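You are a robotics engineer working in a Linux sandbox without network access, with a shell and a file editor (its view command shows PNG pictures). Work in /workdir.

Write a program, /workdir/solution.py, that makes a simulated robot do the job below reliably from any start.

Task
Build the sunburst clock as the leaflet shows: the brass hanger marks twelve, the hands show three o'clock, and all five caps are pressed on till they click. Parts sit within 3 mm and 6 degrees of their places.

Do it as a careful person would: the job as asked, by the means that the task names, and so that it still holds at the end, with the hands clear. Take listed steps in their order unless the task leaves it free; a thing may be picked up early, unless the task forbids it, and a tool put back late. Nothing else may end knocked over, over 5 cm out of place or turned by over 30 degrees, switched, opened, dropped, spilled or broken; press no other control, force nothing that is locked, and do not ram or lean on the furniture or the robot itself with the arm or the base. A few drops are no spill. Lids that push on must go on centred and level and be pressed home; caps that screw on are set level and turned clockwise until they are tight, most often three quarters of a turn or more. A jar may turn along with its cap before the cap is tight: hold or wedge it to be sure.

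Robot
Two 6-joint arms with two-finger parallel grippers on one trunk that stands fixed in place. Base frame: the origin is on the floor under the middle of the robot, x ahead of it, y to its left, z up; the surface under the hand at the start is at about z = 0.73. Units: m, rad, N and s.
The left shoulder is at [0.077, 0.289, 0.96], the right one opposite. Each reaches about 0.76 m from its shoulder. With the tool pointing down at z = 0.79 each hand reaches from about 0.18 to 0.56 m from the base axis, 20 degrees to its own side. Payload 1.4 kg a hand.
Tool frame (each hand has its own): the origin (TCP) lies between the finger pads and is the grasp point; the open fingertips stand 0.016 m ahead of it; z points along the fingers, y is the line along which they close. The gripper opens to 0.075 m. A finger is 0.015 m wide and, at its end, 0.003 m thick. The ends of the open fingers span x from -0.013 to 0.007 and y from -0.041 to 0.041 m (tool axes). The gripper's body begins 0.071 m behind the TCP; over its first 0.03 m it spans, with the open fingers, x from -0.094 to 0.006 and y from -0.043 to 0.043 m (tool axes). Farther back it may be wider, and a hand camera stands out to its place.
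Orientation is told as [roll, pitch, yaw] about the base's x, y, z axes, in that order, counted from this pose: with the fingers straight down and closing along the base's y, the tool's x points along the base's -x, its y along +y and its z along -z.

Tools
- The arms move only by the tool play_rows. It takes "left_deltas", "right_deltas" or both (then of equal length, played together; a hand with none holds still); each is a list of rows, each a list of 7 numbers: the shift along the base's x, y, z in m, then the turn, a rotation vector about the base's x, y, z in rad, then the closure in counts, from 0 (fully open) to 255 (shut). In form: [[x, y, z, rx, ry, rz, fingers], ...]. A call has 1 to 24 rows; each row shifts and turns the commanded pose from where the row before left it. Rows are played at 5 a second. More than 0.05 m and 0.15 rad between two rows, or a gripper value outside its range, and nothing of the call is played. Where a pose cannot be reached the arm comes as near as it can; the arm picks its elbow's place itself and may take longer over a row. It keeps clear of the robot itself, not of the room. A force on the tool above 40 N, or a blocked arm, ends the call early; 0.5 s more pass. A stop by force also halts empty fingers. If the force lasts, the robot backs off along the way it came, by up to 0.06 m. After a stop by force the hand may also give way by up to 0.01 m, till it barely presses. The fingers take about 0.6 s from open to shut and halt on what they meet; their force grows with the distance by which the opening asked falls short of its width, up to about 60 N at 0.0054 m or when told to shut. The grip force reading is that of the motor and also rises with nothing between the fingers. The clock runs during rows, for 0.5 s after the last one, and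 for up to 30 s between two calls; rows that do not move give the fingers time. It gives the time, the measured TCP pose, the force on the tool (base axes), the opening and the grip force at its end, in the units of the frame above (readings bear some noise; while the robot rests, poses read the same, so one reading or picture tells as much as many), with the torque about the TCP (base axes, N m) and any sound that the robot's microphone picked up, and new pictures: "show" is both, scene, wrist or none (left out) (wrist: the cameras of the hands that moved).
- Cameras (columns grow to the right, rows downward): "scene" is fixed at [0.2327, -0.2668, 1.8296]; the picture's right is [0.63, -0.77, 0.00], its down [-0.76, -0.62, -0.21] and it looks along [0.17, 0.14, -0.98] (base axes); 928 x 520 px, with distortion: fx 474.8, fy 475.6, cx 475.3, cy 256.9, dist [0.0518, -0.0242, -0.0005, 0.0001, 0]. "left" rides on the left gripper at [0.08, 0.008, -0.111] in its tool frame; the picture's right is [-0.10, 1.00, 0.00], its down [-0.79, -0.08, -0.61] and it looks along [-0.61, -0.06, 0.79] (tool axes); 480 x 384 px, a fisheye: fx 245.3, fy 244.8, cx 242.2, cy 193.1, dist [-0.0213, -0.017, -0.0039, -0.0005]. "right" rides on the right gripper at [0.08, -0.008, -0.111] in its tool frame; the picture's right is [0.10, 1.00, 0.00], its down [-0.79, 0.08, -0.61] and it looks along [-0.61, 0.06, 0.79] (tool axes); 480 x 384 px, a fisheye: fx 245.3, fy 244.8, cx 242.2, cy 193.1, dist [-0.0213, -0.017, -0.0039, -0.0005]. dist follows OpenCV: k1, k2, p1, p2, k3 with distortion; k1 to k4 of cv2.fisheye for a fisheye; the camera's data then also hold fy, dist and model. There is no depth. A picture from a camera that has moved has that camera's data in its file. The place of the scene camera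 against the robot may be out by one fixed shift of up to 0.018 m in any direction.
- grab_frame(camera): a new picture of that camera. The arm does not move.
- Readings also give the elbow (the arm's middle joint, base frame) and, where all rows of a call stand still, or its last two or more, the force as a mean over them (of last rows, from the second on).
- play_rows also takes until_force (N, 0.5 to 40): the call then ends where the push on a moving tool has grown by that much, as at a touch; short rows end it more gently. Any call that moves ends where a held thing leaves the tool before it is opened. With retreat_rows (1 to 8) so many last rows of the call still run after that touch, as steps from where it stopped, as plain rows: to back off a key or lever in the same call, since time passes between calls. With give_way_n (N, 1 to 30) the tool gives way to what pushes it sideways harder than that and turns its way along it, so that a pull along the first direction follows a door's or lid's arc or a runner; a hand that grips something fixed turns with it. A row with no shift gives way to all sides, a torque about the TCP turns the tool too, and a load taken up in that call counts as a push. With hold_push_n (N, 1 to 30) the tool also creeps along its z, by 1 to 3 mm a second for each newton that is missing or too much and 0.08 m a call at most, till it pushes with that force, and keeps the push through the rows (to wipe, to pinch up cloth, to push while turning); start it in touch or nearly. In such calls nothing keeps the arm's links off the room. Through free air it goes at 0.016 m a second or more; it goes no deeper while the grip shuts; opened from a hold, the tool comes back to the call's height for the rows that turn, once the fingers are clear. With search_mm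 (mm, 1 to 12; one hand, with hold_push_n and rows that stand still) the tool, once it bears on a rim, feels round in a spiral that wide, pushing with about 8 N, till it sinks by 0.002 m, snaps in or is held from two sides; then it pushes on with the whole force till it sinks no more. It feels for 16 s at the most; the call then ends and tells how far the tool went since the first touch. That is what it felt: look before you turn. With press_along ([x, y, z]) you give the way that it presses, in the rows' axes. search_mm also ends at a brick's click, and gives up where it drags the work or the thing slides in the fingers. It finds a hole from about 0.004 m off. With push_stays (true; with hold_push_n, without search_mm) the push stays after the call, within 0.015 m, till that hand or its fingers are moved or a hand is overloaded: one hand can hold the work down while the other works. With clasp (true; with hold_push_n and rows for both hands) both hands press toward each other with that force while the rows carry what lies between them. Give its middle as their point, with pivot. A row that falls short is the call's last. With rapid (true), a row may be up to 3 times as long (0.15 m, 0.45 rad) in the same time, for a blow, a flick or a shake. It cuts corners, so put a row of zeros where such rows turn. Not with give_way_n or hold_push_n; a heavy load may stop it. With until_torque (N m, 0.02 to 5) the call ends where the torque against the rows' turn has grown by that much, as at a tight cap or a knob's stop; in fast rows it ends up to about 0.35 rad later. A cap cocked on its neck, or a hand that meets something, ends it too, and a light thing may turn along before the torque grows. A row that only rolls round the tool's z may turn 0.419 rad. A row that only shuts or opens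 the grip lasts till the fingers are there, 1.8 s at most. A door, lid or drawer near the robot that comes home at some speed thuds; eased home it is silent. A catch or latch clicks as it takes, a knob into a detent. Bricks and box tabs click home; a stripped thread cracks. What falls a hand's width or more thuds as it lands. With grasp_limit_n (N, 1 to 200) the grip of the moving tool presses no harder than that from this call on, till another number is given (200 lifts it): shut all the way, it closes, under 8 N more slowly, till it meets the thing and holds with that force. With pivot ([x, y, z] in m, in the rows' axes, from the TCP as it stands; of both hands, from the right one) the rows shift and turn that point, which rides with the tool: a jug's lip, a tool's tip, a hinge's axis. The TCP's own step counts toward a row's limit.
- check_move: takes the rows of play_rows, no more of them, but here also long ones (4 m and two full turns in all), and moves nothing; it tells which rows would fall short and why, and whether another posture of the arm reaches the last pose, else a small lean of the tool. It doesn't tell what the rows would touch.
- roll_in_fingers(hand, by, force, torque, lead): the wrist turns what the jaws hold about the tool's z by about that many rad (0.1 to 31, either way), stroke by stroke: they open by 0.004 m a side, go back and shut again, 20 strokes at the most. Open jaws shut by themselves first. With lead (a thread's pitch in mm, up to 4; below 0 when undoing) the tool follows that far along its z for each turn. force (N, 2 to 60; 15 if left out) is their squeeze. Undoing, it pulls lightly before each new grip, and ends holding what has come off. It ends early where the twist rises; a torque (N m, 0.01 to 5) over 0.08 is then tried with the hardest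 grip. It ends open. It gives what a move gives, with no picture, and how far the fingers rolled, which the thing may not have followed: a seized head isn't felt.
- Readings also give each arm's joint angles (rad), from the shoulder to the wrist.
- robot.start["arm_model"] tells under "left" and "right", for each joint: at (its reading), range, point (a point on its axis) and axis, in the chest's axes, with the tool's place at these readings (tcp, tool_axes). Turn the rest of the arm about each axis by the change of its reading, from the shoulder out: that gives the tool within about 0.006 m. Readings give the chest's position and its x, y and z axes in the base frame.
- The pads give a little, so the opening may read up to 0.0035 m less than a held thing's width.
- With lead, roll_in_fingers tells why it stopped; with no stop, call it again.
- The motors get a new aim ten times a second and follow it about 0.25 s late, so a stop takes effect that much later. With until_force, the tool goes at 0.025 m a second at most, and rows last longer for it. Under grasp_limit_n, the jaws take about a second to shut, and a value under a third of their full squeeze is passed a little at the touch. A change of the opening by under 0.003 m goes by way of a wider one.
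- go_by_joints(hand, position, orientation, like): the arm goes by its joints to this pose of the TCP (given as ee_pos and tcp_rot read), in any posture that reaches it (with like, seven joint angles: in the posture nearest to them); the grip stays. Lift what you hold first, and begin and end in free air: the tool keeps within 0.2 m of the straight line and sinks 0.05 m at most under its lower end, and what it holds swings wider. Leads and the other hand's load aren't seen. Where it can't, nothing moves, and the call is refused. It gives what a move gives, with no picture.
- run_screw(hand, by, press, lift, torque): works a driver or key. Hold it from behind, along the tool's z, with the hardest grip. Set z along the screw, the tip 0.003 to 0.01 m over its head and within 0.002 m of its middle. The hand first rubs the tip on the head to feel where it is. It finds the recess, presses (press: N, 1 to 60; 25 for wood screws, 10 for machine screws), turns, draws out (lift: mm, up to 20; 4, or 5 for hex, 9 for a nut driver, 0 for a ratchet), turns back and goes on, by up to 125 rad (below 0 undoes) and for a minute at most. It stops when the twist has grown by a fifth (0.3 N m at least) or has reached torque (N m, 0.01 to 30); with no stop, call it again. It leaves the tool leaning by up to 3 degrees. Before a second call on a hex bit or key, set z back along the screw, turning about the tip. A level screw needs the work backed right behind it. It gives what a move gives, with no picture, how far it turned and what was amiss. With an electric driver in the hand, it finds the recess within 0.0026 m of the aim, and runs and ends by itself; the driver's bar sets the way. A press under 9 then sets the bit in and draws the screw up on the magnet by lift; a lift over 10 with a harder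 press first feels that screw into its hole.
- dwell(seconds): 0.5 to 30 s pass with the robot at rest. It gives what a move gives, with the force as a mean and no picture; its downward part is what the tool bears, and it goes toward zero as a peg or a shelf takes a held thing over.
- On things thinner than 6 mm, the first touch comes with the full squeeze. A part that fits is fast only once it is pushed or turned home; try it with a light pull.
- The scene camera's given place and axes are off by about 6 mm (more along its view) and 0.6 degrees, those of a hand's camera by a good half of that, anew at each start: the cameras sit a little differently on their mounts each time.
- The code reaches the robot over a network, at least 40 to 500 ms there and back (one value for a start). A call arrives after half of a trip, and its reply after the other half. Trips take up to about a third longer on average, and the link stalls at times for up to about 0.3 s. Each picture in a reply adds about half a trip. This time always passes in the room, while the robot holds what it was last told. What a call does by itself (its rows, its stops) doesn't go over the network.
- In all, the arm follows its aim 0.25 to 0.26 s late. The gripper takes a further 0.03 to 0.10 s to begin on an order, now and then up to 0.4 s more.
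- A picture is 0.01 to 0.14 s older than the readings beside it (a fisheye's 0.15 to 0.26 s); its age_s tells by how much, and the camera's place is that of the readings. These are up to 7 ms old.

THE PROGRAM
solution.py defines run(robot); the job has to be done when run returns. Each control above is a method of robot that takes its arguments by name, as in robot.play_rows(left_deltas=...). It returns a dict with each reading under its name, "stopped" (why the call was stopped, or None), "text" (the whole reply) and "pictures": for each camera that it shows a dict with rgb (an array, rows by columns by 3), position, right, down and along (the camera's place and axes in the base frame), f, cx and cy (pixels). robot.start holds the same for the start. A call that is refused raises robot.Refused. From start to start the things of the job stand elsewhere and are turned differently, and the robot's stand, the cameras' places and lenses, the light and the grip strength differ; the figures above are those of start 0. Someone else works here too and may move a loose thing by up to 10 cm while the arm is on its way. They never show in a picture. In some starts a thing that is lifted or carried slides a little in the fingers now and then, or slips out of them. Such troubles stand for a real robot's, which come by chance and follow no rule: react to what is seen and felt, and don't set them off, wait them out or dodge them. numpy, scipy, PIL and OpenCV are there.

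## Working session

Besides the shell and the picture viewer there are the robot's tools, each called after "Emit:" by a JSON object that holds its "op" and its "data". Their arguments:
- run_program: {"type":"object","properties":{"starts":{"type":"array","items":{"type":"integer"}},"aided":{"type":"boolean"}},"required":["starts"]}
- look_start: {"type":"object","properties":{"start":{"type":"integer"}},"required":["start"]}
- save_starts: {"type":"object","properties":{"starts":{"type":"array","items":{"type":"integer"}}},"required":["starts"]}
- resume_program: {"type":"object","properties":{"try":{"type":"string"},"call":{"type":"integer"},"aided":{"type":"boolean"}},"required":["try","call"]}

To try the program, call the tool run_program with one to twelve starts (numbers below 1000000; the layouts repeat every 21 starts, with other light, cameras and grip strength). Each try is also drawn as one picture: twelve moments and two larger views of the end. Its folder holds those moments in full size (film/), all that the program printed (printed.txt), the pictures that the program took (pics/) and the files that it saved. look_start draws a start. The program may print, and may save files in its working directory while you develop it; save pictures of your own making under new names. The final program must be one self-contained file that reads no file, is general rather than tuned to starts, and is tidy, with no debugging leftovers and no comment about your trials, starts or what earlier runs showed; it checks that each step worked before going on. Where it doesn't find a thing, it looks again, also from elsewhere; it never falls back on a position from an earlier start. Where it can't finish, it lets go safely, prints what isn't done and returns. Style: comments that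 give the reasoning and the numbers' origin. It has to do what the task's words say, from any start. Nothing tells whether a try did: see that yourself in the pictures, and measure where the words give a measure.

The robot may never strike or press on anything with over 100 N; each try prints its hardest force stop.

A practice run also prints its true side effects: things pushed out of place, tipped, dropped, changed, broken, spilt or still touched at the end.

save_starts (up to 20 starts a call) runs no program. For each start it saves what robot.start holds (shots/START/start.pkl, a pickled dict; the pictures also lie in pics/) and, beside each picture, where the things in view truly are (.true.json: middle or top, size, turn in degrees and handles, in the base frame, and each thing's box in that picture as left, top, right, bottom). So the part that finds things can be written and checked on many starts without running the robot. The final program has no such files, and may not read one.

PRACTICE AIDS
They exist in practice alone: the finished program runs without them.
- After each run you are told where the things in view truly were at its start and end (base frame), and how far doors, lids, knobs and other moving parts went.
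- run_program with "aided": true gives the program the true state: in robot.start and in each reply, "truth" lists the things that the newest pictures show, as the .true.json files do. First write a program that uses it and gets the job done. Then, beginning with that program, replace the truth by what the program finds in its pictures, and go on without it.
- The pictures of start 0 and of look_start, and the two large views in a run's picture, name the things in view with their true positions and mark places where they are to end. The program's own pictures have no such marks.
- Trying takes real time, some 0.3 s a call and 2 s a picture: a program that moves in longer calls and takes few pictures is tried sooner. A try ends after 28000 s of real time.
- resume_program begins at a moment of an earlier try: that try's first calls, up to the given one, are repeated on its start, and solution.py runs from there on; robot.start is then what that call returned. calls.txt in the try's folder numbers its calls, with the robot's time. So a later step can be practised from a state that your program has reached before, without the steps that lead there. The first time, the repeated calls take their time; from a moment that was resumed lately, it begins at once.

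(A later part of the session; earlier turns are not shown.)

```bash
cd /workdir && cat exp/sel.json; cat exp/sel.py; for s in 2 9; do echo == $s; grep -E "PICK|FIT|LAY|try|seat|pressed|TROUBLE|gripped|slot|drop|DRAG|DONE|seen" runs/019_start$s/log.txt | cut -c1-170 | head -70; done
```

```text
{"3": {"steps": [[0, 1, 2], [0, 1], [0, 1]]}, "24": {"steps": [[2, 3, 0], [2, 3], [2, 3]]}, "1": {"steps": [[0, 1], [0], [0]], "hard": true}, "5": {"steps": [[0, 1], [0], [0]], "hard": true}, "16": {"steps": [[1, 2], [1], [1]], "hard": true}, "4": {"steps": [[2, 3], [2], [2], [], [0]], "hard": true}, "2": {"steps": [[0, 1], [], [], [0, 1]], "hard": true}, "7": {"steps": [[2, 3], [], [], [2, 3]], "hard": true}, "10": {"steps": [[0, 1], [], [], [0, 1]], "hard": true}, "19": {"steps": [[], [], [], [], [0], [0], [0], [0]], "hard": true}, "9": {"steps": [[], [], [], [], [0], [0], [0], [0]], "hard": true}, "12": {"steps": [[3, 0], [3], [3], [0]], "hard": true}}

# ---- development only: a part of the job, chosen by the start's number
import json
SEL = json.load(open('/workdir/exp/sel.json')).get(os.getcwd().split('start')[-1], {})
_steps = leaflet_steps
def leaflet_steps(clock):
    s = _steps(clock)
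    if not SEL: return s
    return [(k, [g[i] for i in pick]) for (k, g), pick in zip(s, SEL['steps']) if pick]
_loose = Builder.loose
def loose(self, kind):
    parts = _loose(self, kind)
    if SEL.get('hard') and len(parts) > 1:
        busy = [p for p in parts if getattr(p, 'chosen', False)]
        if not busy:
            p = max(parts, key=lambda p: (p.kind is not p.kind.upright) + min(norm(p.middle[:2] - a.chain.root[:2]) for a in self.arms)); p.chosen = True
            busy = [p]
        return busy
    return parts
Builder.loose = loose
_play = Arm.play
def play(self, rows, **o):
    if STATE['robot'].clock > SEL.get('until', 1100 if SEL else 3600): raise SystemExit('time')
    return _play(self, rows, **o)
Arm.play = play
== 2
46|74 PICK padauk wedge [707.4 165.8 736.4] left cost 8.67   lean 45.0 turn -30.0 w 54.27 68.27
49|89    seen padauk wedge 0.33 [-0.6  0.3  0.3  0.7 -0.  -0.1]
49|89 PICK padauk wedge [ 496.2 -380.2  745.3] right cost 1.09 direct fine lean 7.0 turn 0.0 w 43.0 57.0
53|99    seen padauk wedge 0.79 [ 1.  -0.4  0.3 -0.3 -0.5  0. ]
56|104    gripped 41.4 [ 1.1 -0.5  0.8]
58|107 FIT padauk wedge at 3 0.53
66|123    try [0. 0.] sunk 7.74 [ 0.6 -0.4 10.6  0.5 -0.4 -0.1] [1.1, -0.4, -0.2]
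71|128    seat 0.69 [ 0.  -0.1 -0.5 -0.4  0.7  0.1]
71|128 DONE padauk wedge at 3 [ 0.  -0.1 -0.5 -0.4  0.7  0.1]
71|128 PICK padauk wedge [342.7   9.3 745.2] right cost 0.94 direct fine lean 15.0 turn 0.0 w 43.0 57.0
75|140    seen padauk wedge 0.73 [-0.8 -0.5  0.6 -0.   0.5 -0.1]
78|146    gripped 42.6 [-0.7 -1.7  0.1]
80|148 FIT padauk wedge at 12 0.63
88|164    try [0. 0.] sunk 6.84 [-0.   0.  11.5 -0.4 -0.1  0.1] [2.4, 0.2, 1.4]
93|170    seat 0.75 [-0.   0.4 -0.3 -0.1 -0.3  0. ]
93|170 DONE padauk wedge at 12 [-0.   0.4 -0.3 -0.1 -0.3  0. ]
93|170 PICK cap [628.4 103.  745. ] left cost 5.95   lean 34.0 turn 15.0 w 13.0 27.0
97|180    seen cap 0.61 [ 0.7  1.5 -0.1 -0.4 -0.5  0. ]
101|187    gripped 13.9 [0.2 0.3 0.6]
103|189 LAY cap [400.   0. 739.] cost 1.68 onward 10.0 spare 54.31
109|200 PICK cap [400.1   0.9 744.9] right cost 0.96 direct fine lean 0.0 turn -30.0 w 13.0 27.0
115|217    seen cap 0.8 [-2.7  1.4  0.1 -0.   0.4  0. ]
120|227    gripped 14.1 [-0.6 -1.2  0.1]
122|228 FIT cap at 3 0.38
135|255    try [0. 0.] sunk 1.43 [ 0.9 -0.3  3.3 -0.1  0.2 -0. ] [-2.7, -0.7, -0.3]
136|256    pressed 10 [ 0.  -0.9  3.9] [4.4, 1.0, 10.6] True
140|262 DONE cap at 3 [  0.   0.   0.   0.   0. -30.]
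140|262 PICK cap [499.5  49.2 744.7] right cost 1.51 direct fine lean 22.0 turn -45.0 w 13.0 27.0
143|267    seen cap 0.75 [ 0.4 -1.   0.7  0.4 -0.   0. ]
146|273    gripped 13.9 [1.5 0.5 1.4]
148|274 FIT cap at 12 0.34
163|302    try [0. 0.] sunk -0.08 [-0.   1.2  4.8  0.7  0.5 -0.1] [1.8, -0.5, 4.7]
181|330    try [0. 0.] sunk 2.35 [ 1.3  0.2  2.4 -0.3 -0.  -0. ] [-0.2, 0.6, 0.8]
182|333    pressed 10 [2.  1.4 7. ] [0.5, 0.2, 10.1] False
183|334    pressed 15 [2.7 1.4 9.3] [1.7, 1.6, 14.2] False
184|336    pressed 20 [ 3.3  1.9 12.2] [-1.8, 0.3, 19.5] True
197|360    try [0. 0.] sunk 1.68 [ 0.5 -0.1  3.   0.3 -0.2 -0.2] [-7.7, -1.9, 0.3]
198|362    pressed 10 [0.5 1.2 4.9] [6.0, 0.9, 11.4] False
199|363    pressed 15 [1.4 1.6 6.8] [-0.5, -1.1, 15.0] False
200|365    pressed 20 [1.8 2.2 9.5] [0.2, 0.7, 20.1] True
204|371 DONE cap at 12 [0. 0. 0. 0. 0. 0.]
== 9
46|77 PICK rosette [ 659.1 -186.6  733.2] right cost 6.08   lean 34.0 turn -15.0 w 49.0 63.0
50|94    seen rosette 0.56 [ 1.5 -0.7 -0.   0.4 -1.6 -0. ]
55|103    gripped 48.3 [ 0.6 -0.7  0.6]
57|105 LAY rosette [ 500. -420.  739.] cost 2.53 onward 0.88 spare 20.76
63|116 PICK rosette [ 499.  -421.3  743.1] right cost 0.81 direct fine lean 0.0 turn -75.0 w 49.0 63.0
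66|121    seen rosette 0.7 [-2.9 -2.1 -0.7 -0.1  0.3  0. ]
70|129    gripped 48.3 [-1.8  1.   0.5]
72|131 FIT rosette on the arbor 0.43
84|153    try [0. 0.] sunk 5.4 [-0.2  0.2 29.  -0.5  0.1 -0. ] [4.3, 1.6, 0.4]
89|158    seat 0.54 [ 0.1 -0.  -0.5 -0.5  0.  -0. ]
89|158 DONE rosette on the arbor [ 0.1 -0.  -0.5 -0.5  0.  -0. ]
89|158 PICK hour hand [ 566.6 -403.7  750.1] right cost 1.8 direct fine lean 15.0 turn -15.0 w 22.84 36.84
92|165    seen hour hand 0.56 [-0.3  1.2  0.4  0.5  1.3  0.9]
98|177    gripped 20.5 [-0.9  0.2 -0.6]
100|179 FIT hour hand on the arbor 0.39
116|207    try [0. 0.] sunk 3.95 [-0.1  0.2 20.5 -0.2  0.  -0.3] [1.5, 1.7, -1.3]
121|213    seat 0.64 [ 0.3  0.1 -0.4  0.2  1.   0.2]
121|213 DONE hour hand on the arbor [ 0.3  0.1 -0.4  0.2  1.   0.2]
121|213 PICK minute hand [ 599.7 -495.3  750.2] right cost 4.36 direct fine lean 28.0 turn -30.0 w 22.59 36.59
125|224    seen minute hand 0.19 [ 1.1 -1.6 -0.7  0.2 -0.8 -0.1]
127|227 PICK minute hand [ 603.2 -498.2  744.9] right cost 4.8 direct fine lean 28.0 turn -30.0 w 22.59 36.59
129|230    seen minute hand 0.2 [ 0.1 -3.8  2.   1.  -0.6  0.4]
131|233 PICK minute hand [ 600.5 -496.2  749. ] right cost 4.28 direct fine lean 28.0 turn -30.0 w 22.59 36.59
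133|237    seen minute hand 0.22 [ 1.  -2.9 -0.3  1.1 -0.3  0.5]
135|239 PICK minute hand [ 600.5 -496.3  748.9] right cost 4.42 direct fine lean 28.0 turn -30.0 w 22.59 36.59
137|242    seen minute hand 0.19 [ 1.1 -2.6 -0.3  0.8 -0.6  0.1]
139|245 PICK minute hand [ 603.2 -498.2  745. ] right cost 4.88 direct fine lean 28.0 turn -30.0 w 22.59 36.59
141|248    seen minute hand 0.16 [-1.3 -1.4  3.6  1.8 -0.6  1.2]
143|251 PICK minute hand [ 600.6 -496.2  748.9] right cost 4.29 direct fine lean 28.0 turn -30.0 w 22.59 36.59
145|255    seen minute hand 0.29 [ 0.7 -2.4  0.1  1.3 -0.5  0.6]
147|258 PICK minute hand [ 603.1 -498.3  745.1] right cost 4.78 direct fine lean 28.0 turn -30.0 w 22.59 36.59
149|261    seen minute hand 0.18 [-0.9 -2.1  2.9  1.4 -0.3  1. ]
151|263 PICK minute hand [ 603.3 -497.8  745. ] right cost 4.68 direct fine lean 28.0 turn -30.0 w 22.59 36.59
153|267    seen minute hand 0.22 [ 0.1 -3.6  2.2  1.  -0.2  0.2]
155|270 PICK minute hand [ 603.1 -497.7  745.1] right cost 4.58 direct fine lean 28.0 turn -30.0 w 22.59 36.59
157|273    seen minute hand 0.18 [-1.  -2.1  3.2  1.6 -0.3  0.8]
159|277 PICK minute hand [ 603.3 -498.2  744.9] right cost 4.62 direct fine lean 28.0 turn -30.0 w 22.59 36.59
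161|280    seen minute hand 0.2 [-1.6 -1.2  3.6  1.7 -0.3  0.7]
163|283 PICK minute hand [ 600.6 -496.   749. ] right cost 4.45 direct fine lean 28.0 turn -30.0 w 22.59 36.59
165|286    seen minute hand 0.18 [ 1.3 -3.2 -0.6  0.8 -0.9  0.2]
167|289 PICK minute hand [ 600.5 -496.2  748.8] right cost 4.34 direct fine lean 28.0 turn -30.0 w 22.59 36.59
169|292    seen minute hand 0.16 [ 1.7 -3.6 -0.8  0.6 -0.8  0.1]
171|295 PICK minute hand [ 602.3 -497.2  746.4] right cost 4.56 direct fine lean 28.0 turn -30.0 w 22.59 36.59
173|298    seen minute hand 0.23 [ 0.2 -3.7  1.3  1.  -0.7  0.4]
175|301 PICK minute hand [ 603.2 -498.1  745.1] right cost 4.49 direct fine lean 28.0 turn -30.0 w 22.59 36.59
177|304    seen minute hand 0.18 [-1.8 -0.9  3.7  1.9 -0.1  1.2]
179|307 PICK minute hand [ 600.6 -496.   749. ] right cost 4.23 direct fine lean 28.0 turn -30.0 w 22.59 36.59
181|310    seen minute hand 0.22 [ 0.8 -2.9 -0.3  1.6 -0.4  0.7]
183|313 PICK minute hand [ 600.6 -496.   748.9] right cost 4.26 direct fine lean 28.0 turn -30.0 w 22.59 36.59
185|316    seen minute hand 0.21 [ 1.7 -3.7 -0.9  0.9 -0.5  0.4]
```

```bash
cd /workdir && ls runs/019_start9 runs/019_start9/s | head -60; cat exp/dbg.py; cat exp/sh.py
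```

```text
runs/019_start9:
calls.txt
film
film.png
log.pkl
log.txt
pics
printed.txt
s
solution.py

runs/019_start9/s:
0050_seen.jpg
0057_load.jpg
0059_load.jpg
0066_seen.jpg
0072_load.jpg
0074_load.jpg
0078_load.jpg
0083_load.jpg
0089_seat.jpg
0092_seen.jpg
0100_load.jpg
0102_load.jpg
0107_load.jpg
0112_load.jpg
0115_load.jpg
0121_seat.jpg
0125_seen.jpg
0129_seen.jpg
0133_seen.jpg
0137_seen.jpg
0141_seen.jpg
0145_seen.jpg
0149_seen.jpg
0153_seen.jpg
0157_seen.jpg
0161_seen.jpg
0165_seen.jpg
0169_seen.jpg
0173_seen.jpg
0177_seen.jpg
0181_seen.jpg
0185_seen.jpg


# ---- development only
import os,sys
np.set_printoptions(precision=1,suppress=True,linewidth=200)
LOGF=open('log.txt','w') if '_start' in os.getcwd() else None
STATE={}
SC=np.r_[[1e3]*3,[1/DEG]*3]
def trace(*a):
    r=STATE.get('robot')
    if LOGF or STATE.get('loud'): print(*(['%d|%d'%(r.calls,r.clock)] if r else []),*[round(float(x),2) if isinstance(x,(float,np.floating)) else x for x in a],file=LOGF or sys.stdout,flush=True)
def snap(view,name,items=(),point=None,half=100,sc=3):
    if not LOGF: return
    im=cv2.resize(np.ascontiguousarray(view.rgb[:,:,::-1]),None,fx=sc,fy=sc,interpolation=cv2.INTER_CUBIC)
    for sh,T,bl in items:
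        for u in view.outline(sh,T,bl)[1]: cv2.circle(im,tuple(np.round(((u+.5)*sc-.5)*8).astype(int).tolist()),6,(0,255,0),-1,cv2.LINE_AA,3)
    u=np.clip((view.project(np.array(point))*sc).astype(int),half*sc,[im.shape[1]-half*sc,im.shape[0]-half*sc]); h=half*sc
    os.makedirs('s',exist_ok=True); cv2.imwrite('s/%04d_%s.jpg'%(STATE['robot'].calls,name),im[u[1]-h:u[1]+h,u[0]-h:u[0]+h])
import sys,cv2,numpy as np
f=sys.argv[1]; cols=int(sys.argv[2]); sc=float(sys.argv[3]); ims=[]
for n in sys.argv[4:]:
    im=cv2.imread(f'/workdir/runs/{f}/{n}.png' if f!='-' else n)
    if im is None: continue
    im=cv2.resize(im,None,fx=sc,fy=sc,interpolation=cv2.INTER_AREA); n=n[-24:]
    cv2.putText(im,n,(4,14),0,.5,(0,0,0),3); cv2.putText(im,n,(4,14),0,.5,(0,255,255),1); ims.append(im)
while len(ims)%cols: ims.append(ims[0]*0)
cv2.imwrite('/workdir/view/m.png',np.vstack([np.hstack(ims[i:i+cols]) for i in range(0,len(ims),cols)]))
```

```bash
cd /workdir && cat src/50_world.py
```

```text
# ---------------------------------------------------------------- the table top as a map

CELL = 2 * MM
MAP_CORNER = np.array([0.12, -0.88])
MAP = np.stack(np.mgrid[:380, :660], -1) * CELL + MAP_CORNER  # the middle of each cell


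def cells(points):
    index = np.clip(((points[..., :2] - MAP_CORNER) / CELL + 0.5).astype(int), 0, np.array(MAP.shape[:2]) - 1)
    return index[..., 0], index[..., 1]


def window(points, margin):
    """The part of the map round some points."""
    low, high = cells(points.min(0) - margin), cells(points.max(0) + margin)
    return slice(low[0], high[0] + 1), slice(low[1], high[1] + 1)


def disc(radius):
    return cv2.getStructuringElement(cv2.MORPH_ELLIPSE, (2 * round(radius / CELL) + 1,) * 2)


def paint(heights, shape, pose):
    """Raises a map of heights to the top of a shape."""
    area = window(apply(pose, np.vstack(shape.solids)), CELL)
    top = shape.moved(pose).top(MAP[area].reshape(-1, 2))
    heights[area] = np.maximum(heights[area], top.reshape(heights[area].shape))


def resting_poses(kind, pose, heights):
    """How a part can lie near a place: on the facet of the ground's hull that is under its middle.

    Close to a step the middle may be on either side, so the facets 8 mm round it count as well.
    """
    level = shift(*pose[:2, 3]) @ rz(heading(pose))
    ground = np.c_[kind.footprint, heights[cells(apply(level, at_height(kind.footprint, 0)))]]
    planes = ConvexHull(np.vstack([ground, np.r_[kind.middle, 0]])).equations
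    planes = planes[planes[:, 2] > 0.5]
    poses = []
    for point in kind.middle + np.vstack([(0, 0), circle(min(8 * MM, kind.radius / 3), 6)]) if len(planes) else []:
        z = -(planes[:, :2] @ point + planes[:, 3]) / planes[:, 2]
        normal, along = planes[z.argmin(), :3], np.cross((0, 1, 0), planes[z.argmin(), :3])
        tilted = shift(*point, z.min())
        tilted[:3, :3] = np.c_[unit(along), np.cross(normal, unit(along)), normal]
        tilted = level @ tilted @ shift(*-point)
        if all(norm(tilted[:3, 2] - other[:3, 2]) > 3 * DEG for other in poses):
            poses.append(tilted)
    return poses


# ---------------------------------------------------------------- finding things

# Tints and their spread, as those of the kinds; shadows spread the brightness.
SURROUNDINGS = {"board": ((0, 0, -0.1), (0.035, 0.03, 0.3)), "table": ((0.17, -0.19, 0.08), (0.03, 0.035, 0.2)),
                "base": ((0.24, -0.30, 0), (0.04, 0.05, 0.3)), "paper": ((0.06, -0.03, 0.2), (0.035, 0.04, 0.2)),
                "gleam": ((0.2, -0.75, 0.1), (0.05, 0.12, 0.25))}


def likeness(colours):
    """For colours relative to the board's, the probability of each kind's tint and of each of the surroundings."""
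    level = np.log(np.maximum(colours, 0) + 0.03).astype(np.float32)
    tint = np.stack([level[..., 0] - level[..., 1], level[..., 2] - level[..., 1], level[..., 1] - 0.03])
    density = {}
    for name, (mean, sigma) in {**SURROUNDINGS, **{kind: kind.tint for kind in KINDS if kind is not MINUTE_HAND}}.items():
        distance = sum(((part - m) / s) ** 2 for part, m, s in zip(tint, mean, sigma))
        density[name] = (1 + distance / 6) ** -4.5 * float(1e-4 / np.prod(sigma))
    total = sum(density.values()) + 2e-4
    density[MINUTE_HAND] = density[HOUR_HAND]
    density[CAP] = density[CAP] + density.pop("gleam")
    return {name: value / total for name, value in density.items()}


def mosaic(views, heights):
    """The colours on a surface as seen from above, each cell mostly from the view that is nearest and steepest."""
    colours, total = np.zeros(MAP.shape[:2] + (3,), np.float32), np.full(MAP.shape[:2], 1e-9, np.float32)
    for view in views:
        area = window(view.pose[None, :3, 3], 0.42)
        points = np.dstack([MAP[area], heights[area]])
        sight, pixels = view.pose[:3, 3] - points, view.project(points)
        steepness = sight[..., 2] / norm(sight)
        weight = view.shows(pixels) * (steepness > 0.45) * steepness ** 8 / norm(sight) ** 4
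        colours[area] += weight[..., None] * view.colours(pixels) / view.white
        total[area] += weight
    return colours / total[..., None], total > 1e-6


def match_outline(kind, share, allowed, least=0.27):
    """Level poses at which a map of a kind's likeness is high inside the kind's outline and low just outside."""
    hints = (cv2.blur(share, (3, 3) if kind.radius < 0.02 else (5, 5)) > least) & allowed
    count, labels = cv2.connectedComponents(cv2.dilate(hints.astype(np.uint8), disc(8 * MM)))
    half = int(kind.radius / CELL) + 5
    turns = [0.0] if kind.is_round else np.arange(0, 360, 10) * DEG
    templates = []
    for turn in turns:
        inside = np.zeros((2 * half + 1,) * 2, np.float32)
        inside[tuple(((kind.footprint - kind.middle) @ rz(turn)[:2, :2].T / CELL + half).round().astype(int).T)] = 1
        ring = cv2.dilate(inside, disc(8 * MM)) - cv2.dilate(inside, disc(2 * MM))
        templates.append(inside / inside.sum() - ring / ring.sum())
    found = []
    for label in range(1, count):
        blob = labels == label
        if (hints & blob).sum() * CELL ** 2 < 0.2 * len(kind.footprint) * (1.5 * MM) ** 2:
            continue
        area = window(MAP[blob], kind.radius / 2)
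        scores = np.array([cv2.filter2D(share[area], -1, template, borderType=cv2.BORDER_REPLICATE)
                           for template in templates]) * (blob & allowed)[area]
        while scores.max() > least:
            turn, i, j = np.unravel_index(scores.argmax(), scores.shape)
            found.append((scores.max(), shift(*MAP[area][i, j]) @ rz(turns[turn]) @ shift(*-kind.middle)))
            scores[:, norm(MAP[area] - MAP[area][i, j]) < max(0.55 * kind.radius, 11 * MM)] = 0
    return found


def outline_of(mask, smallest):
    """The convex hull of the largest patch of a mask, once everything thinner than `smallest` is gone."""
    opened = cv2.morphologyEx(mask.astype(np.uint8), cv2.MORPH_OPEN, disc(smallest / 2))
    count, labels, sizes, _ = cv2.connectedComponentsWithStats(cv2.dilate(opened, disc(smallest)))
    hull = np.zeros(mask.shape, np.uint8)
    if count > 1:
        patch = (labels == 1 + sizes[1:, cv2.CC_STAT_AREA].argmax()) * opened
        cv2.fillConvexPoly(hull, cv2.convexHull(cv2.findNonZero(patch)), 1)
    return hull > 0


# The upturned cap's model has faint inner edges, so it scores lower where it is right; a lying one is rare.
POSTURE_BONUS = {CAP: 0.13, UPTURNED_CAP: 0.19, LYING_CAP: 0.0}


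class Part:
    def __init__(self, kind, pose, quality=1.0):
        self.kind, self.pose, self.quality = kind, pose, quality
        self.fitted, self.snapped, self.moves, self.tried = False, False, 0, []

    @property
    def middle(self):
        return apply(self.pose, np.r_[self.kind.middle, self.kind.height / 2])

    def overlap(self, other):
        """The share of this part's volume that another part claims too."""
        inner = apply(inverse(other.pose) @ self.pose, self.kind.tops[::3] * (1, 1, 0.5))
        return ((other.kind.shape.top(inner[:, :2]) > inner[:, 2]) & (inner[:, 2] > -MM)).mean()


class World:
    """What is known of the table top: the fixed things as a map of heights, and the parts."""

    def __init__(self, board):
        self.board = self.clock = board
        self.parts, self.seats = [], []
        local = apply(inverse(board), at_height(MAP.reshape(-1, 2), 0)).reshape(MAP.shape[:2] + (3,))
        self.board_depth, self.base_distance = board_depth(local), norm(local[..., :2])
        self.ground = np.where(self.board_depth > 0, BOARD_TOP, TABLE)
        for radius, height in ((BASE_RADIUS, RIM_TOP), (101.1 * MM, FLOOR)):
            self.ground[self.base_distance < radius] = BOARD_TOP + height
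        self.fixed, self.in_play = self.ground.copy(), np.ones(MAP.shape[:2], bool)
        self.landmarks = board_shape() + base_shape()

    def white(self, views):
        """The board's colour as one camera sees it; all tints are relative to it."""
        colours, seen = mosaic(views, self.ground)
        return np.median(colours[seen & (self.board_depth > 0.01) & (self.base_distance > 0.14)], 0)

    def learn_surroundings(self, views):
        """Finds the table's outline, the leaflet, the cloth, and the hanger that marks twelve."""
        colours, seen = mosaic(views, self.ground)
        share = {name: value * seen for name, value in likeness(colours).items()}
        table = outline_of((share["table"] + share[MAPLE] > 0.5) | (self.board_depth > 0), 0.03)
        leaflet = outline_of((share["paper"] > 0.7) & (MAP[..., 0] > self.board[0, 3] + 0.2), 0.012)
        # The cloth has the colour of brass, but is wider than any cap.
        yellow = cv2.morphologyEx((share[CAP] > 0.4).astype(np.uint8), cv2.MORPH_CLOSE, disc(2 * MM))
        cloth = cv2.morphologyEx(cv2.morphologyEx(yellow, cv2.MORPH_OPEN, disc(10 * MM)), cv2.MORPH_CLOSE, disc(0.04)) > 0
        # The leaflet leans back by 32 degrees from its foot; 1.8 is a little steeper. Cleats ring the base.
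        self.fixed += np.minimum(1.8 * CELL * np.cumsum(leaflet, 0), 0.26) + 0.01 * leaflet + 0.03 * cloth
        self.fixed[(self.base_distance > BASE_RADIUS) & (self.base_distance < 0.128)] = BOARD_TOP + 0.011
        turns = np.arange(360) * DEG
        spots = at_height(circle(4 * MM, 8) + (0.122, 0), 0)
        brass = [share[CAP][cells(apply(self.board @ rz(turn), spots))].sum() for turn in turns]
        turn = turns[np.convolve(np.tile(brass, 3), np.hanning(13), "same")[360:720].argmax()]
        # The hanger tells the hour, and the pins tell the angle.
        pins, prior = pins_shape(), spread([0.7 * MM] * 3, [0.1 * DEG] * 2, 3 * DEG)
        fits = [fit_edges(view, pins, self.board @ rz(turn), prior, [(self.landmarks, self.board)]) for view in views]
        best = sorted(fits, key=lambda fit: -fit.support * fit.count)[:5]
        self.clock = self.board @ rz(turn + np.median([heading(inverse(self.board @ rz(turn)) @ fit.pose) for fit in best]))
        self.landmarks += pins.moved(inverse(self.board) @ self.clock)
        for thing in [base_shape()] + [prism(circle(2.5 * MM, 8), FLOOR, SHORT_PIN if hour % 3 else TALL_PIN)
                                       .moved(hour_frame(hour) @ shift(PIN_CIRCLE)) for hour in range(12)]:
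            paint(self.fixed, thing, self.clock)
        hanger = norm(MAP - apply(self.clock, np.array([0.123, 0, 0]))[:2]) < 0.016
        self.in_play = table & ~leaflet & ~cloth & ~hanger & (self.board_depth > -0.3)

    def heights(self, without=()):
        heights = self.fixed.copy()
        for part in self.parts:
            if part not in without:
                paint(heights, part.kind.shape, part.pose)
        return heights

    def blockers(self, point, without=()):
        """What may hide something at a point."""
        return [(part.kind.shape, part.pose) for part in self.parts if part not in without
                and norm(part.middle - point) < 0.14] + [(self.landmarks, self.board)]

    def clearest(self, views, kind, pose):
        """The views, the best for seeing a part first."""
        def worth(view):
            outline = apply(pose, at_height(kind.footprint[::7], kind.height))
            sight = view.pose[:3, 3] - pose[:3, 3]
            return view.shows(view.project(outline)).mean() ** 3 * sight[2] / norm(sight) ** 3
        return sorted(views, key=worth, reverse=True)

    def locate(self, kind, pose, view, sigma, without=()):
        """The part of a kind that lies near a pose, with a quality from 0 to 1: its edges' support, if its tint is right."""
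        ground = self.ground if self.base_distance[cells(pose[:3, 3])] > 0.16 else self.heights(without)
        blockers = self.blockers(pose[:3, 3], without)
        for sigma in (sigma, 1.5 * MM):
            prior = spread([sigma] * 2, 1.2 * MM, [1.5 * DEG] * 2, 1e-4 if kind.is_round else sigma / kind.radius)
            poses = resting_poses(kind, pose, ground)
            poses += [shift(z=BLOCK) @ lying for lying in poses if kind in HANDS]
            # On its pin a part lies lower than the map of heights allows; that is likelier than lying askew on top.
            seated = [shift(*seat[:3, 3]) @ rz(heading(pose)) for other, seat in self.seats
                      if other is kind is not CAP and norm(seat[:2, 3] - pose[:2, 3]) < 8 * MM]
            fits = [fit_edges(view, kind.shape, lying, prior, blockers) for lying in seated + poses] + [Fit(pose, prior, 0.0, 0)]
            fit = fits[np.argmax([fit.support + 0.1 * (n < len(seated)) for n, fit in enumerate(fits)])]
            pose = fit.pose
        return Part(kind, pose, fit.support * min(1.0, (self.tinted(kind, pose, view) or 0) / 0.5))

    def relocate(self, part, view):
        """A known part as a close view shows it. Its place is searched more widely, and a cap is tried in every posture."""
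        centre = shift(*part.middle[:2], part.pose[2, 3])
        found = [self.locate(part.kind, part.pose, view, 2.5 * MM, [part])]
        if 0.15 < found[0].quality < 0.62:
            found += [self.locate(part.kind, shift(*step) @ part.pose, view, 2.5 * MM, [part]) for step in circle(5 * MM, 5)]
        best = max(found, key=lambda seen: seen.quality)
        if part.kind.upright is CAP and best.quality > 0.4:
            centre[:2, 3] = best.middle[:2]
            others = [(kind, turn) for kind in CAP.postures for turn in ([0] if kind.is_round else np.arange(8) * np.pi / 4)]
            found = [self.locate(kind, centre @ rz(turn), view, 1.5 * MM, [part]) for kind, turn in others]
            trace("   postures", best.middle * 1e3, np.array([best.quality * 100] + [seen.quality * 100 for seen in found]))  #DBG
            best = max([best] + found, key=lambda seen: seen.quality + max(POSTURE_BONUS[seen.kind], 0.2 * (seen.kind is part.kind is LYING_CAP)))
        return best

    def forget_moved(self, view, blockers):
        """Drops the loose parts whose places are plainly empty in a view."""
        eye = view.pose[:3, 3]
        for part in [part for part in self.parts if not part.fitted]:
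            sight = eye - part.middle
            if norm(sight) < 0.3 and sight[2] > 0.6 * norm(sight) and part.kind.upright is not CAP:
                share = self.tinted(part.kind, part.pose, view, 0.9)
                hidden = any(shape.hides(apply(inverse(place), eye), apply(inverse(place), part.middle[None]))[0]
                             for shape, place in blockers + self.blockers(part.middle, [part]))
                if share is not None and share < 0.15 and not hidden:
                    trace("   gone", part.kind.name, part.middle * 1e3)  #DBG
                    self.parts.remove(part)

    def tinted(self, kind, pose, view, least=0.4):
        """The share of a part's top that has the right tint, or None if too little of it is in the picture."""
        pixels = view.project(apply(pose, kind.tops[::3]))
        shown = view.shows(pixels)
        if shown.mean() < least:
            return None
        share = likeness(view.colours(pixels[shown]) / view.white)
        # In bright light maple is as pale as table or paper.
        return (share[kind.upright] + (share["table"] + share["paper"]) * (kind is MAPLE)).mean()

    def missing(self, kind):
        return kind.count - sum(part.kind.upright is kind for part in self.parts)

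    def search(self, views, least):
        """Adds the parts that aren't known yet, as far as these views show them with the least quality."""
        surface = self.ground.copy()
        for part in self.parts:
            if part.fitted:
                paint(surface, part.kind.shape, part.pose)
        colours, seen = mosaic(views, surface + 0.01)
        share = likeness(colours)
        # Maple is told from the table by being brighter than its surroundings.
        brighter = cv2.morphologyEx(np.log(np.maximum(colours[..., 2], 0.03)), cv2.MORPH_TOPHAT, disc(24 * MM))
        share[MAPLE] = (share[MAPLE] + share["table"] + share["paper"]) * np.clip(brighter / 0.25 - 0.2, 0, 1)
        # Highlights and reflections eat into a cap's brass.
        share[CAP] = np.maximum(share[CAP], 0.7 * cv2.dilate(share[CAP], disc(2 * MM)))
        found = []
        for kind in filter(self.missing, KINDS):
            taken = np.zeros(surface.shape)
            for part in self.parts:
                if part.kind.tint is kind.tint:
                    paint(taken, part.kind.shape, part.pose)
            open_ground = seen & self.in_play & (cv2.dilate(taken, disc(2 * MM)) == 0)
            matches = match_outline(kind, share[kind].astype(np.float32), open_ground)
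            for _, pose in sorted(matches, key=lambda match: -match[0])[:self.missing(kind) + 4]:
                trace("   match", kind.name, pose[:2, 3] * 1e3, _)  #DBG
                pose[2, 3] = surface[cells(pose[:3, 3])]
                parts = [self.relocate(Part(kind, pose), view) for view in self.clearest(views, kind, pose)[:2]]
                parts[0].quality = np.mean([part.quality for part in parts])
                found.append(parts[0])
        for part in sorted(found, key=lambda part: -part.quality):
            clash = max((max(part.overlap(other), other.overlap(part)) for other in self.parts
                         if norm(other.middle - part.middle) < 0.1), default=0)
            trace("   found", part.kind.name, part.middle * 1e3, round(part.quality, 2), round(clash, 2))  #DBG
            if part.quality > least and clash < 0.3 and self.missing(part.kind.upright):
                self.parts.append(part)
```

```bash
cd /workdir && sed -n '/121|213 PICK minute/,/133|237/p' runs/019_start9/log.txt | cut -c1-170; python exp/sh.py - 3 0.8 runs/019_start9/s/0125_seen.jpg runs/019_start9/s/0129_seen.jpg runs/019_start2/s/0049_seen.jpg; cat src/40_vision.py
```

```text
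121|213 PICK minute hand [ 599.7 -495.3  750.2] right cost 4.36 direct fine lean 28.0 turn -30.0 w 22.59 36.59
125|224     look 0.73 42 [-0.3 -1.   1.2 -0.1  0.  -0.1]
125|224    seen minute hand 0.19 [ 1.1 -1.6 -0.7  0.2 -0.8 -0.1]
125|224    match minute hand [ 598.  -486.8] 0.31
125|224    match cap [ 590. -476.] 0.31
125|224    found minute hand [ 600.7 -496.8  749.5] 0.19 0
125|224    found cap [ 589.2 -473.4  744.5] 0.06 0
127|227     look 0.62 61 [-0.2 -0.6  0.4 -0.   0.  -0.1]
127|227    match minute hand [ 600.  -490.8] 0.61
127|227    match minute hand [ 664.8 -710.9] 0.33
127|227    match minute hand [ 528.6 -722. ] 0.32
127|227    match minute hand [ 598.  -537.2] 0.28
127|227    match cap [ 318. -598.] 0.28
127|227    found minute hand [ 603.2 -498.2  744.9] 0.64 0
127|227    found minute hand [ 666.8 -706.1  741.2] 0.31 0
127|227    found minute hand [ 600.9 -529.1  750.5] 0.21 0.15
127|227    found minute hand [ 537.2 -719.   741.9] 0.18 0
127|227    found cap [ 318.1 -600.5  736.2] 0.12 0.57
127|227 PICK minute hand [ 603.2 -498.2  744.9] right cost 4.8 direct fine lean 28.0 turn -30.0 w 22.59 36.59
129|230     look 0.65 42 [ 0.8  0.1  0.9 -0.1  0.   0.2]
129|230    seen minute hand 0.2 [ 0.1 -3.8  2.   1.  -0.6  0.4]
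129|230    match cap [ 590. -476.] 0.4
129|230    found cap [ 588.7 -473.3  744.7] 0.12 0
131|233     look 0.64 62 [-0.2 -0.6 -0.  -0.1  0.  -0.1]
131|233    match minute hand [ 598.  -490.8] 0.59
131|233    match minute hand [ 662.8 -712.9] 0.34
131|233    match minute hand [ 518.  -712.8] 0.28
131|233    match cap [ 320. -598.] 0.27
131|233    found minute hand [ 600.5 -496.2  749. ] 0.64 0
131|233    found minute hand [ 666.2 -714.2  735.5] 0.28 0
131|233    found minute hand [ 525.9 -716.8  741.1] 0.26 0
131|233    found cap [ 318.4 -601.1  736.3] 0.11 0.61
131|233 PICK minute hand [ 600.5 -496.2  749. ] right cost 4.28 direct fine lean 28.0 turn -30.0 w 22.59 36.59
133|237     look 0.63 42 [ 0.2  0.5 -0.  -0.   0.1  0.2]


# ---------------------------------------------------------------- pictures

class View:
    """One picture of a hand's fisheye camera; `pose` is the best estimate of where it was taken."""

    def __init__(self, picture, q, width):
        self.lens, self.q, self.width = picture, q, width
        self.rgb = picture["rgb"]
        self.centre = np.array([picture["cx"], picture["cy"]])
        self.focal = np.array([picture["f"], picture["fy"]])
        self.pose, self.white = np.eye(4), 1
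        self.free = np.ones(self.rgb.shape[:2], bool)

    def to_pixels(self, local):
        off_axis = np.hypot(local[..., 0], local[..., 1]) + 1e-12
        angle = np.arctan2(off_axis, local[..., 2])
        bent = np.minimum(angle, 1.3)
        bent = angle * np.polyval(np.r_[self.lens["dist"][::-1], 1], bent * bent)
        return self.centre + self.focal * local[..., :2] * (bent / off_axis)[..., None]

    def project(self, points):
        return self.to_pixels((points - self.pose[:3, 3]) @ self.pose[:3, :3])

    def rays(self, pixels):
        """Directions in the camera's own frame."""
        plane = (pixels - self.centre) / self.focal
        angle = bent = norm(plane) + 1e-12
        for _ in range(6):
            angle = bent / np.polyval(np.r_[self.lens["dist"][::-1], 1], angle * angle)
        return np.c_[plane * (np.sin(angle) / bent)[:, None], np.cos(angle)]

    def mask_gripper(self, mount):
        """Leaves out the gripper, the picture's frame and the dark corners outside the lens circle."""
        rows, columns = self.rgb.shape[:2]
        free = np.zeros((rows, columns), np.uint8)
        cv2.circle(free, tuple(self.centre.astype(int).tolist()), int(1.03 * self.focal[0]), 1, -1)
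        free[[0, -1]] = free[:, [0, -1]] = 0
        rings = [finger_rings(self.width, side) for side in (1, -1)]
        pieces = [finger[i:i + 2] for finger in rings for i in range(len(FINGER) - 1)]
        half = self.width / 2 + FINGER[-1, 3]
        pieces += [prism(rectangle((-0.045, -half), (FINGER_BACK, half)), -0.068, -0.058).solids[0],
                   prism(rectangle((-0.09, -0.047), (FINGER_BACK, 0.047)), -0.16, -0.068).solids[0]]
        for piece in pieces:
            corners = piece.reshape(-1, 3)
            corners = np.vstack([corners, (corners + np.roll(corners, 1, 0)) / 2])
            pixels = self.to_pixels(apply(inverse(mount), corners))
            cv2.fillConvexPoly(free, cv2.convexHull(pixels.round().astype(np.int32)), 0)
        self.free = cv2.erode(free, np.ones((5, 5))) > 0

    def shows(self, pixels):
        column, row = np.moveaxis(np.clip(pixels.round().astype(int), 0, np.array(self.free.shape[::-1]) - 1), -1, 0)
        return self.free[row, column]

    def colours(self, pixels):
        where = np.atleast_3d(pixels.T).T.astype(np.float32) if pixels.ndim == 2 else pixels.astype(np.float32)
        found = cv2.remap(self.rgb, where, None, cv2.INTER_CUBIC, borderMode=cv2.BORDER_REPLICATE)
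        return found.reshape(pixels.shape[:-1] + (3,)).astype(np.float32)

    def outline(self, shape, pose, blockers=()):
        """Visible edge points of a shape at a pose: in space, in the picture, and the picture's normal there."""
        edges = shape.edges
        sight = apply(inverse(pose), self.pose[:3, 3]) - edges[:, :3]
        one, two = (sight * edges[:, 6:9]).sum(1) > 0, (sight * edges[:, 9:12]).sum(1) > 0
        edges = edges[np.choose(edges[:, 12].astype(int) + 1, [one & two, one != two, one | two])]
        points = apply(pose, edges[:, :3])
        pixels = self.project(points)
        along = self.project(points + 1e-4 * edges[:, 3:6] @ pose[:3, :3].T) - pixels
        # An edge that runs nearly along the line of sight has no direction in the picture.
        keep = self.shows(pixels) & (norm(along) * norm(points - self.pose[:3, 3]) > 0.25e-4 * self.focal[0])
        for other, place in blockers:
            back = inverse(place)
            keep[keep] = ~other.hides(apply(back, self.pose[:3, 3]), apply(back, points[keep]))
        return points[keep], pixels[keep], unit(along[keep])[:, ::-1] * (1, -1)

    def steps(self, pixels, normals, reach):
        """Colour steps across each edge point within `reach` pixels: their offsets, and weights from 0 to 1."""
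        offsets = np.arange(-reach - 1.5, reach + 1.51, 0.5)
        line = pixels[:, None] + offsets[:, None] * normals[:, None]
        sideways = normals[:, None, ::-1] * (1, -1)
        profile = sum(self.colours(line + k * sideways) for k in (-1, 0, 1)) / 3
        step = norm(profile[:, 4:] + profile[:, 3:-1] - profile[:, 1:-3] - profile[:, :-4]) / 3
        before, here, after = step[:, :-2], step[:, 1:-1], step[:, 2:]
        peak = (here > before) & (here >= after)
        fraction = np.where(peak, (before - after) / np.minimum(2 * (before + after - 2 * here), -1e-6), 0)
        # Grain makes steps of up to some 5 grey levels a pixel; a step of 10 counts half.
        return offsets[3:-3] + 0.5 * fraction, peak * here ** 2 / (here ** 2 + 10.0 ** 2)


Fit = namedtuple("Fit", "pose covariance support count")


def spread(*sigmas):
    return np.diag(np.square(np.hstack(sigmas)))


def fit_edges(view, shape, pose, covariance, blockers=(), start=None, reach=None):
    """Moves a shape until its edges lie on colour steps, held back by a prior (pose, covariance).

    Each step near an edge point pulls with a Gaussian weight that narrows as the fit closes in, so that
    shadows and grain lose to the steps that agree with one another. The search starts as wide as the prior's
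    three sigma (`reach`, in pixels), and `support` is the mean weight at its end.
    """
    prior, stiffness = pose, np.linalg.inv(covariance)
    pose = pose if start is None else start
    while True:
        points, pixels, normals = view.outline(shape, pose, blockers)
        if len(points) < 8:
            return Fit(prior, covariance, 0.0, 0)
        moved = view.project(points + 1e-5 * np.eye(3)[:, None]) - pixels
        gradient = (moved * normals).sum(2).T * 1e5
        jacobian = np.c_[gradient, np.cross(points - pose[:3, 3], gradient)]
        reach = reach or np.clip(3 * np.sqrt((jacobian @ covariance * jacobian).sum(1).mean()), 3, 14)
        offsets, weights = view.steps(pixels, normals, np.ceil(reach))
        so_far, step = difference(pose, prior), np.zeros(6)
        for width in np.geomspace(reach / 2, max(reach / 4, 0.5), 5):
            pull = weights * np.exp(-0.5 * ((offsets - (jacobian @ step)[:, None]) / width) ** 2)
            total = pull.sum(1)
            trust = jacobian.T * (total / (total + 0.15) / (2 * width ** 2))
            information = trust @ jacobian + stiffness
            step = np.linalg.solve(information, trust @ ((pull * offsets).sum(1) / (total + 1e-9)) - stiffness @ so_far)
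        pose = nudge(pose, step)
        if reach <= 2:
            return Fit(pose, np.linalg.inv(information), total.mean(), len(points))
        reach = max(0.65 * reach, 2)
```

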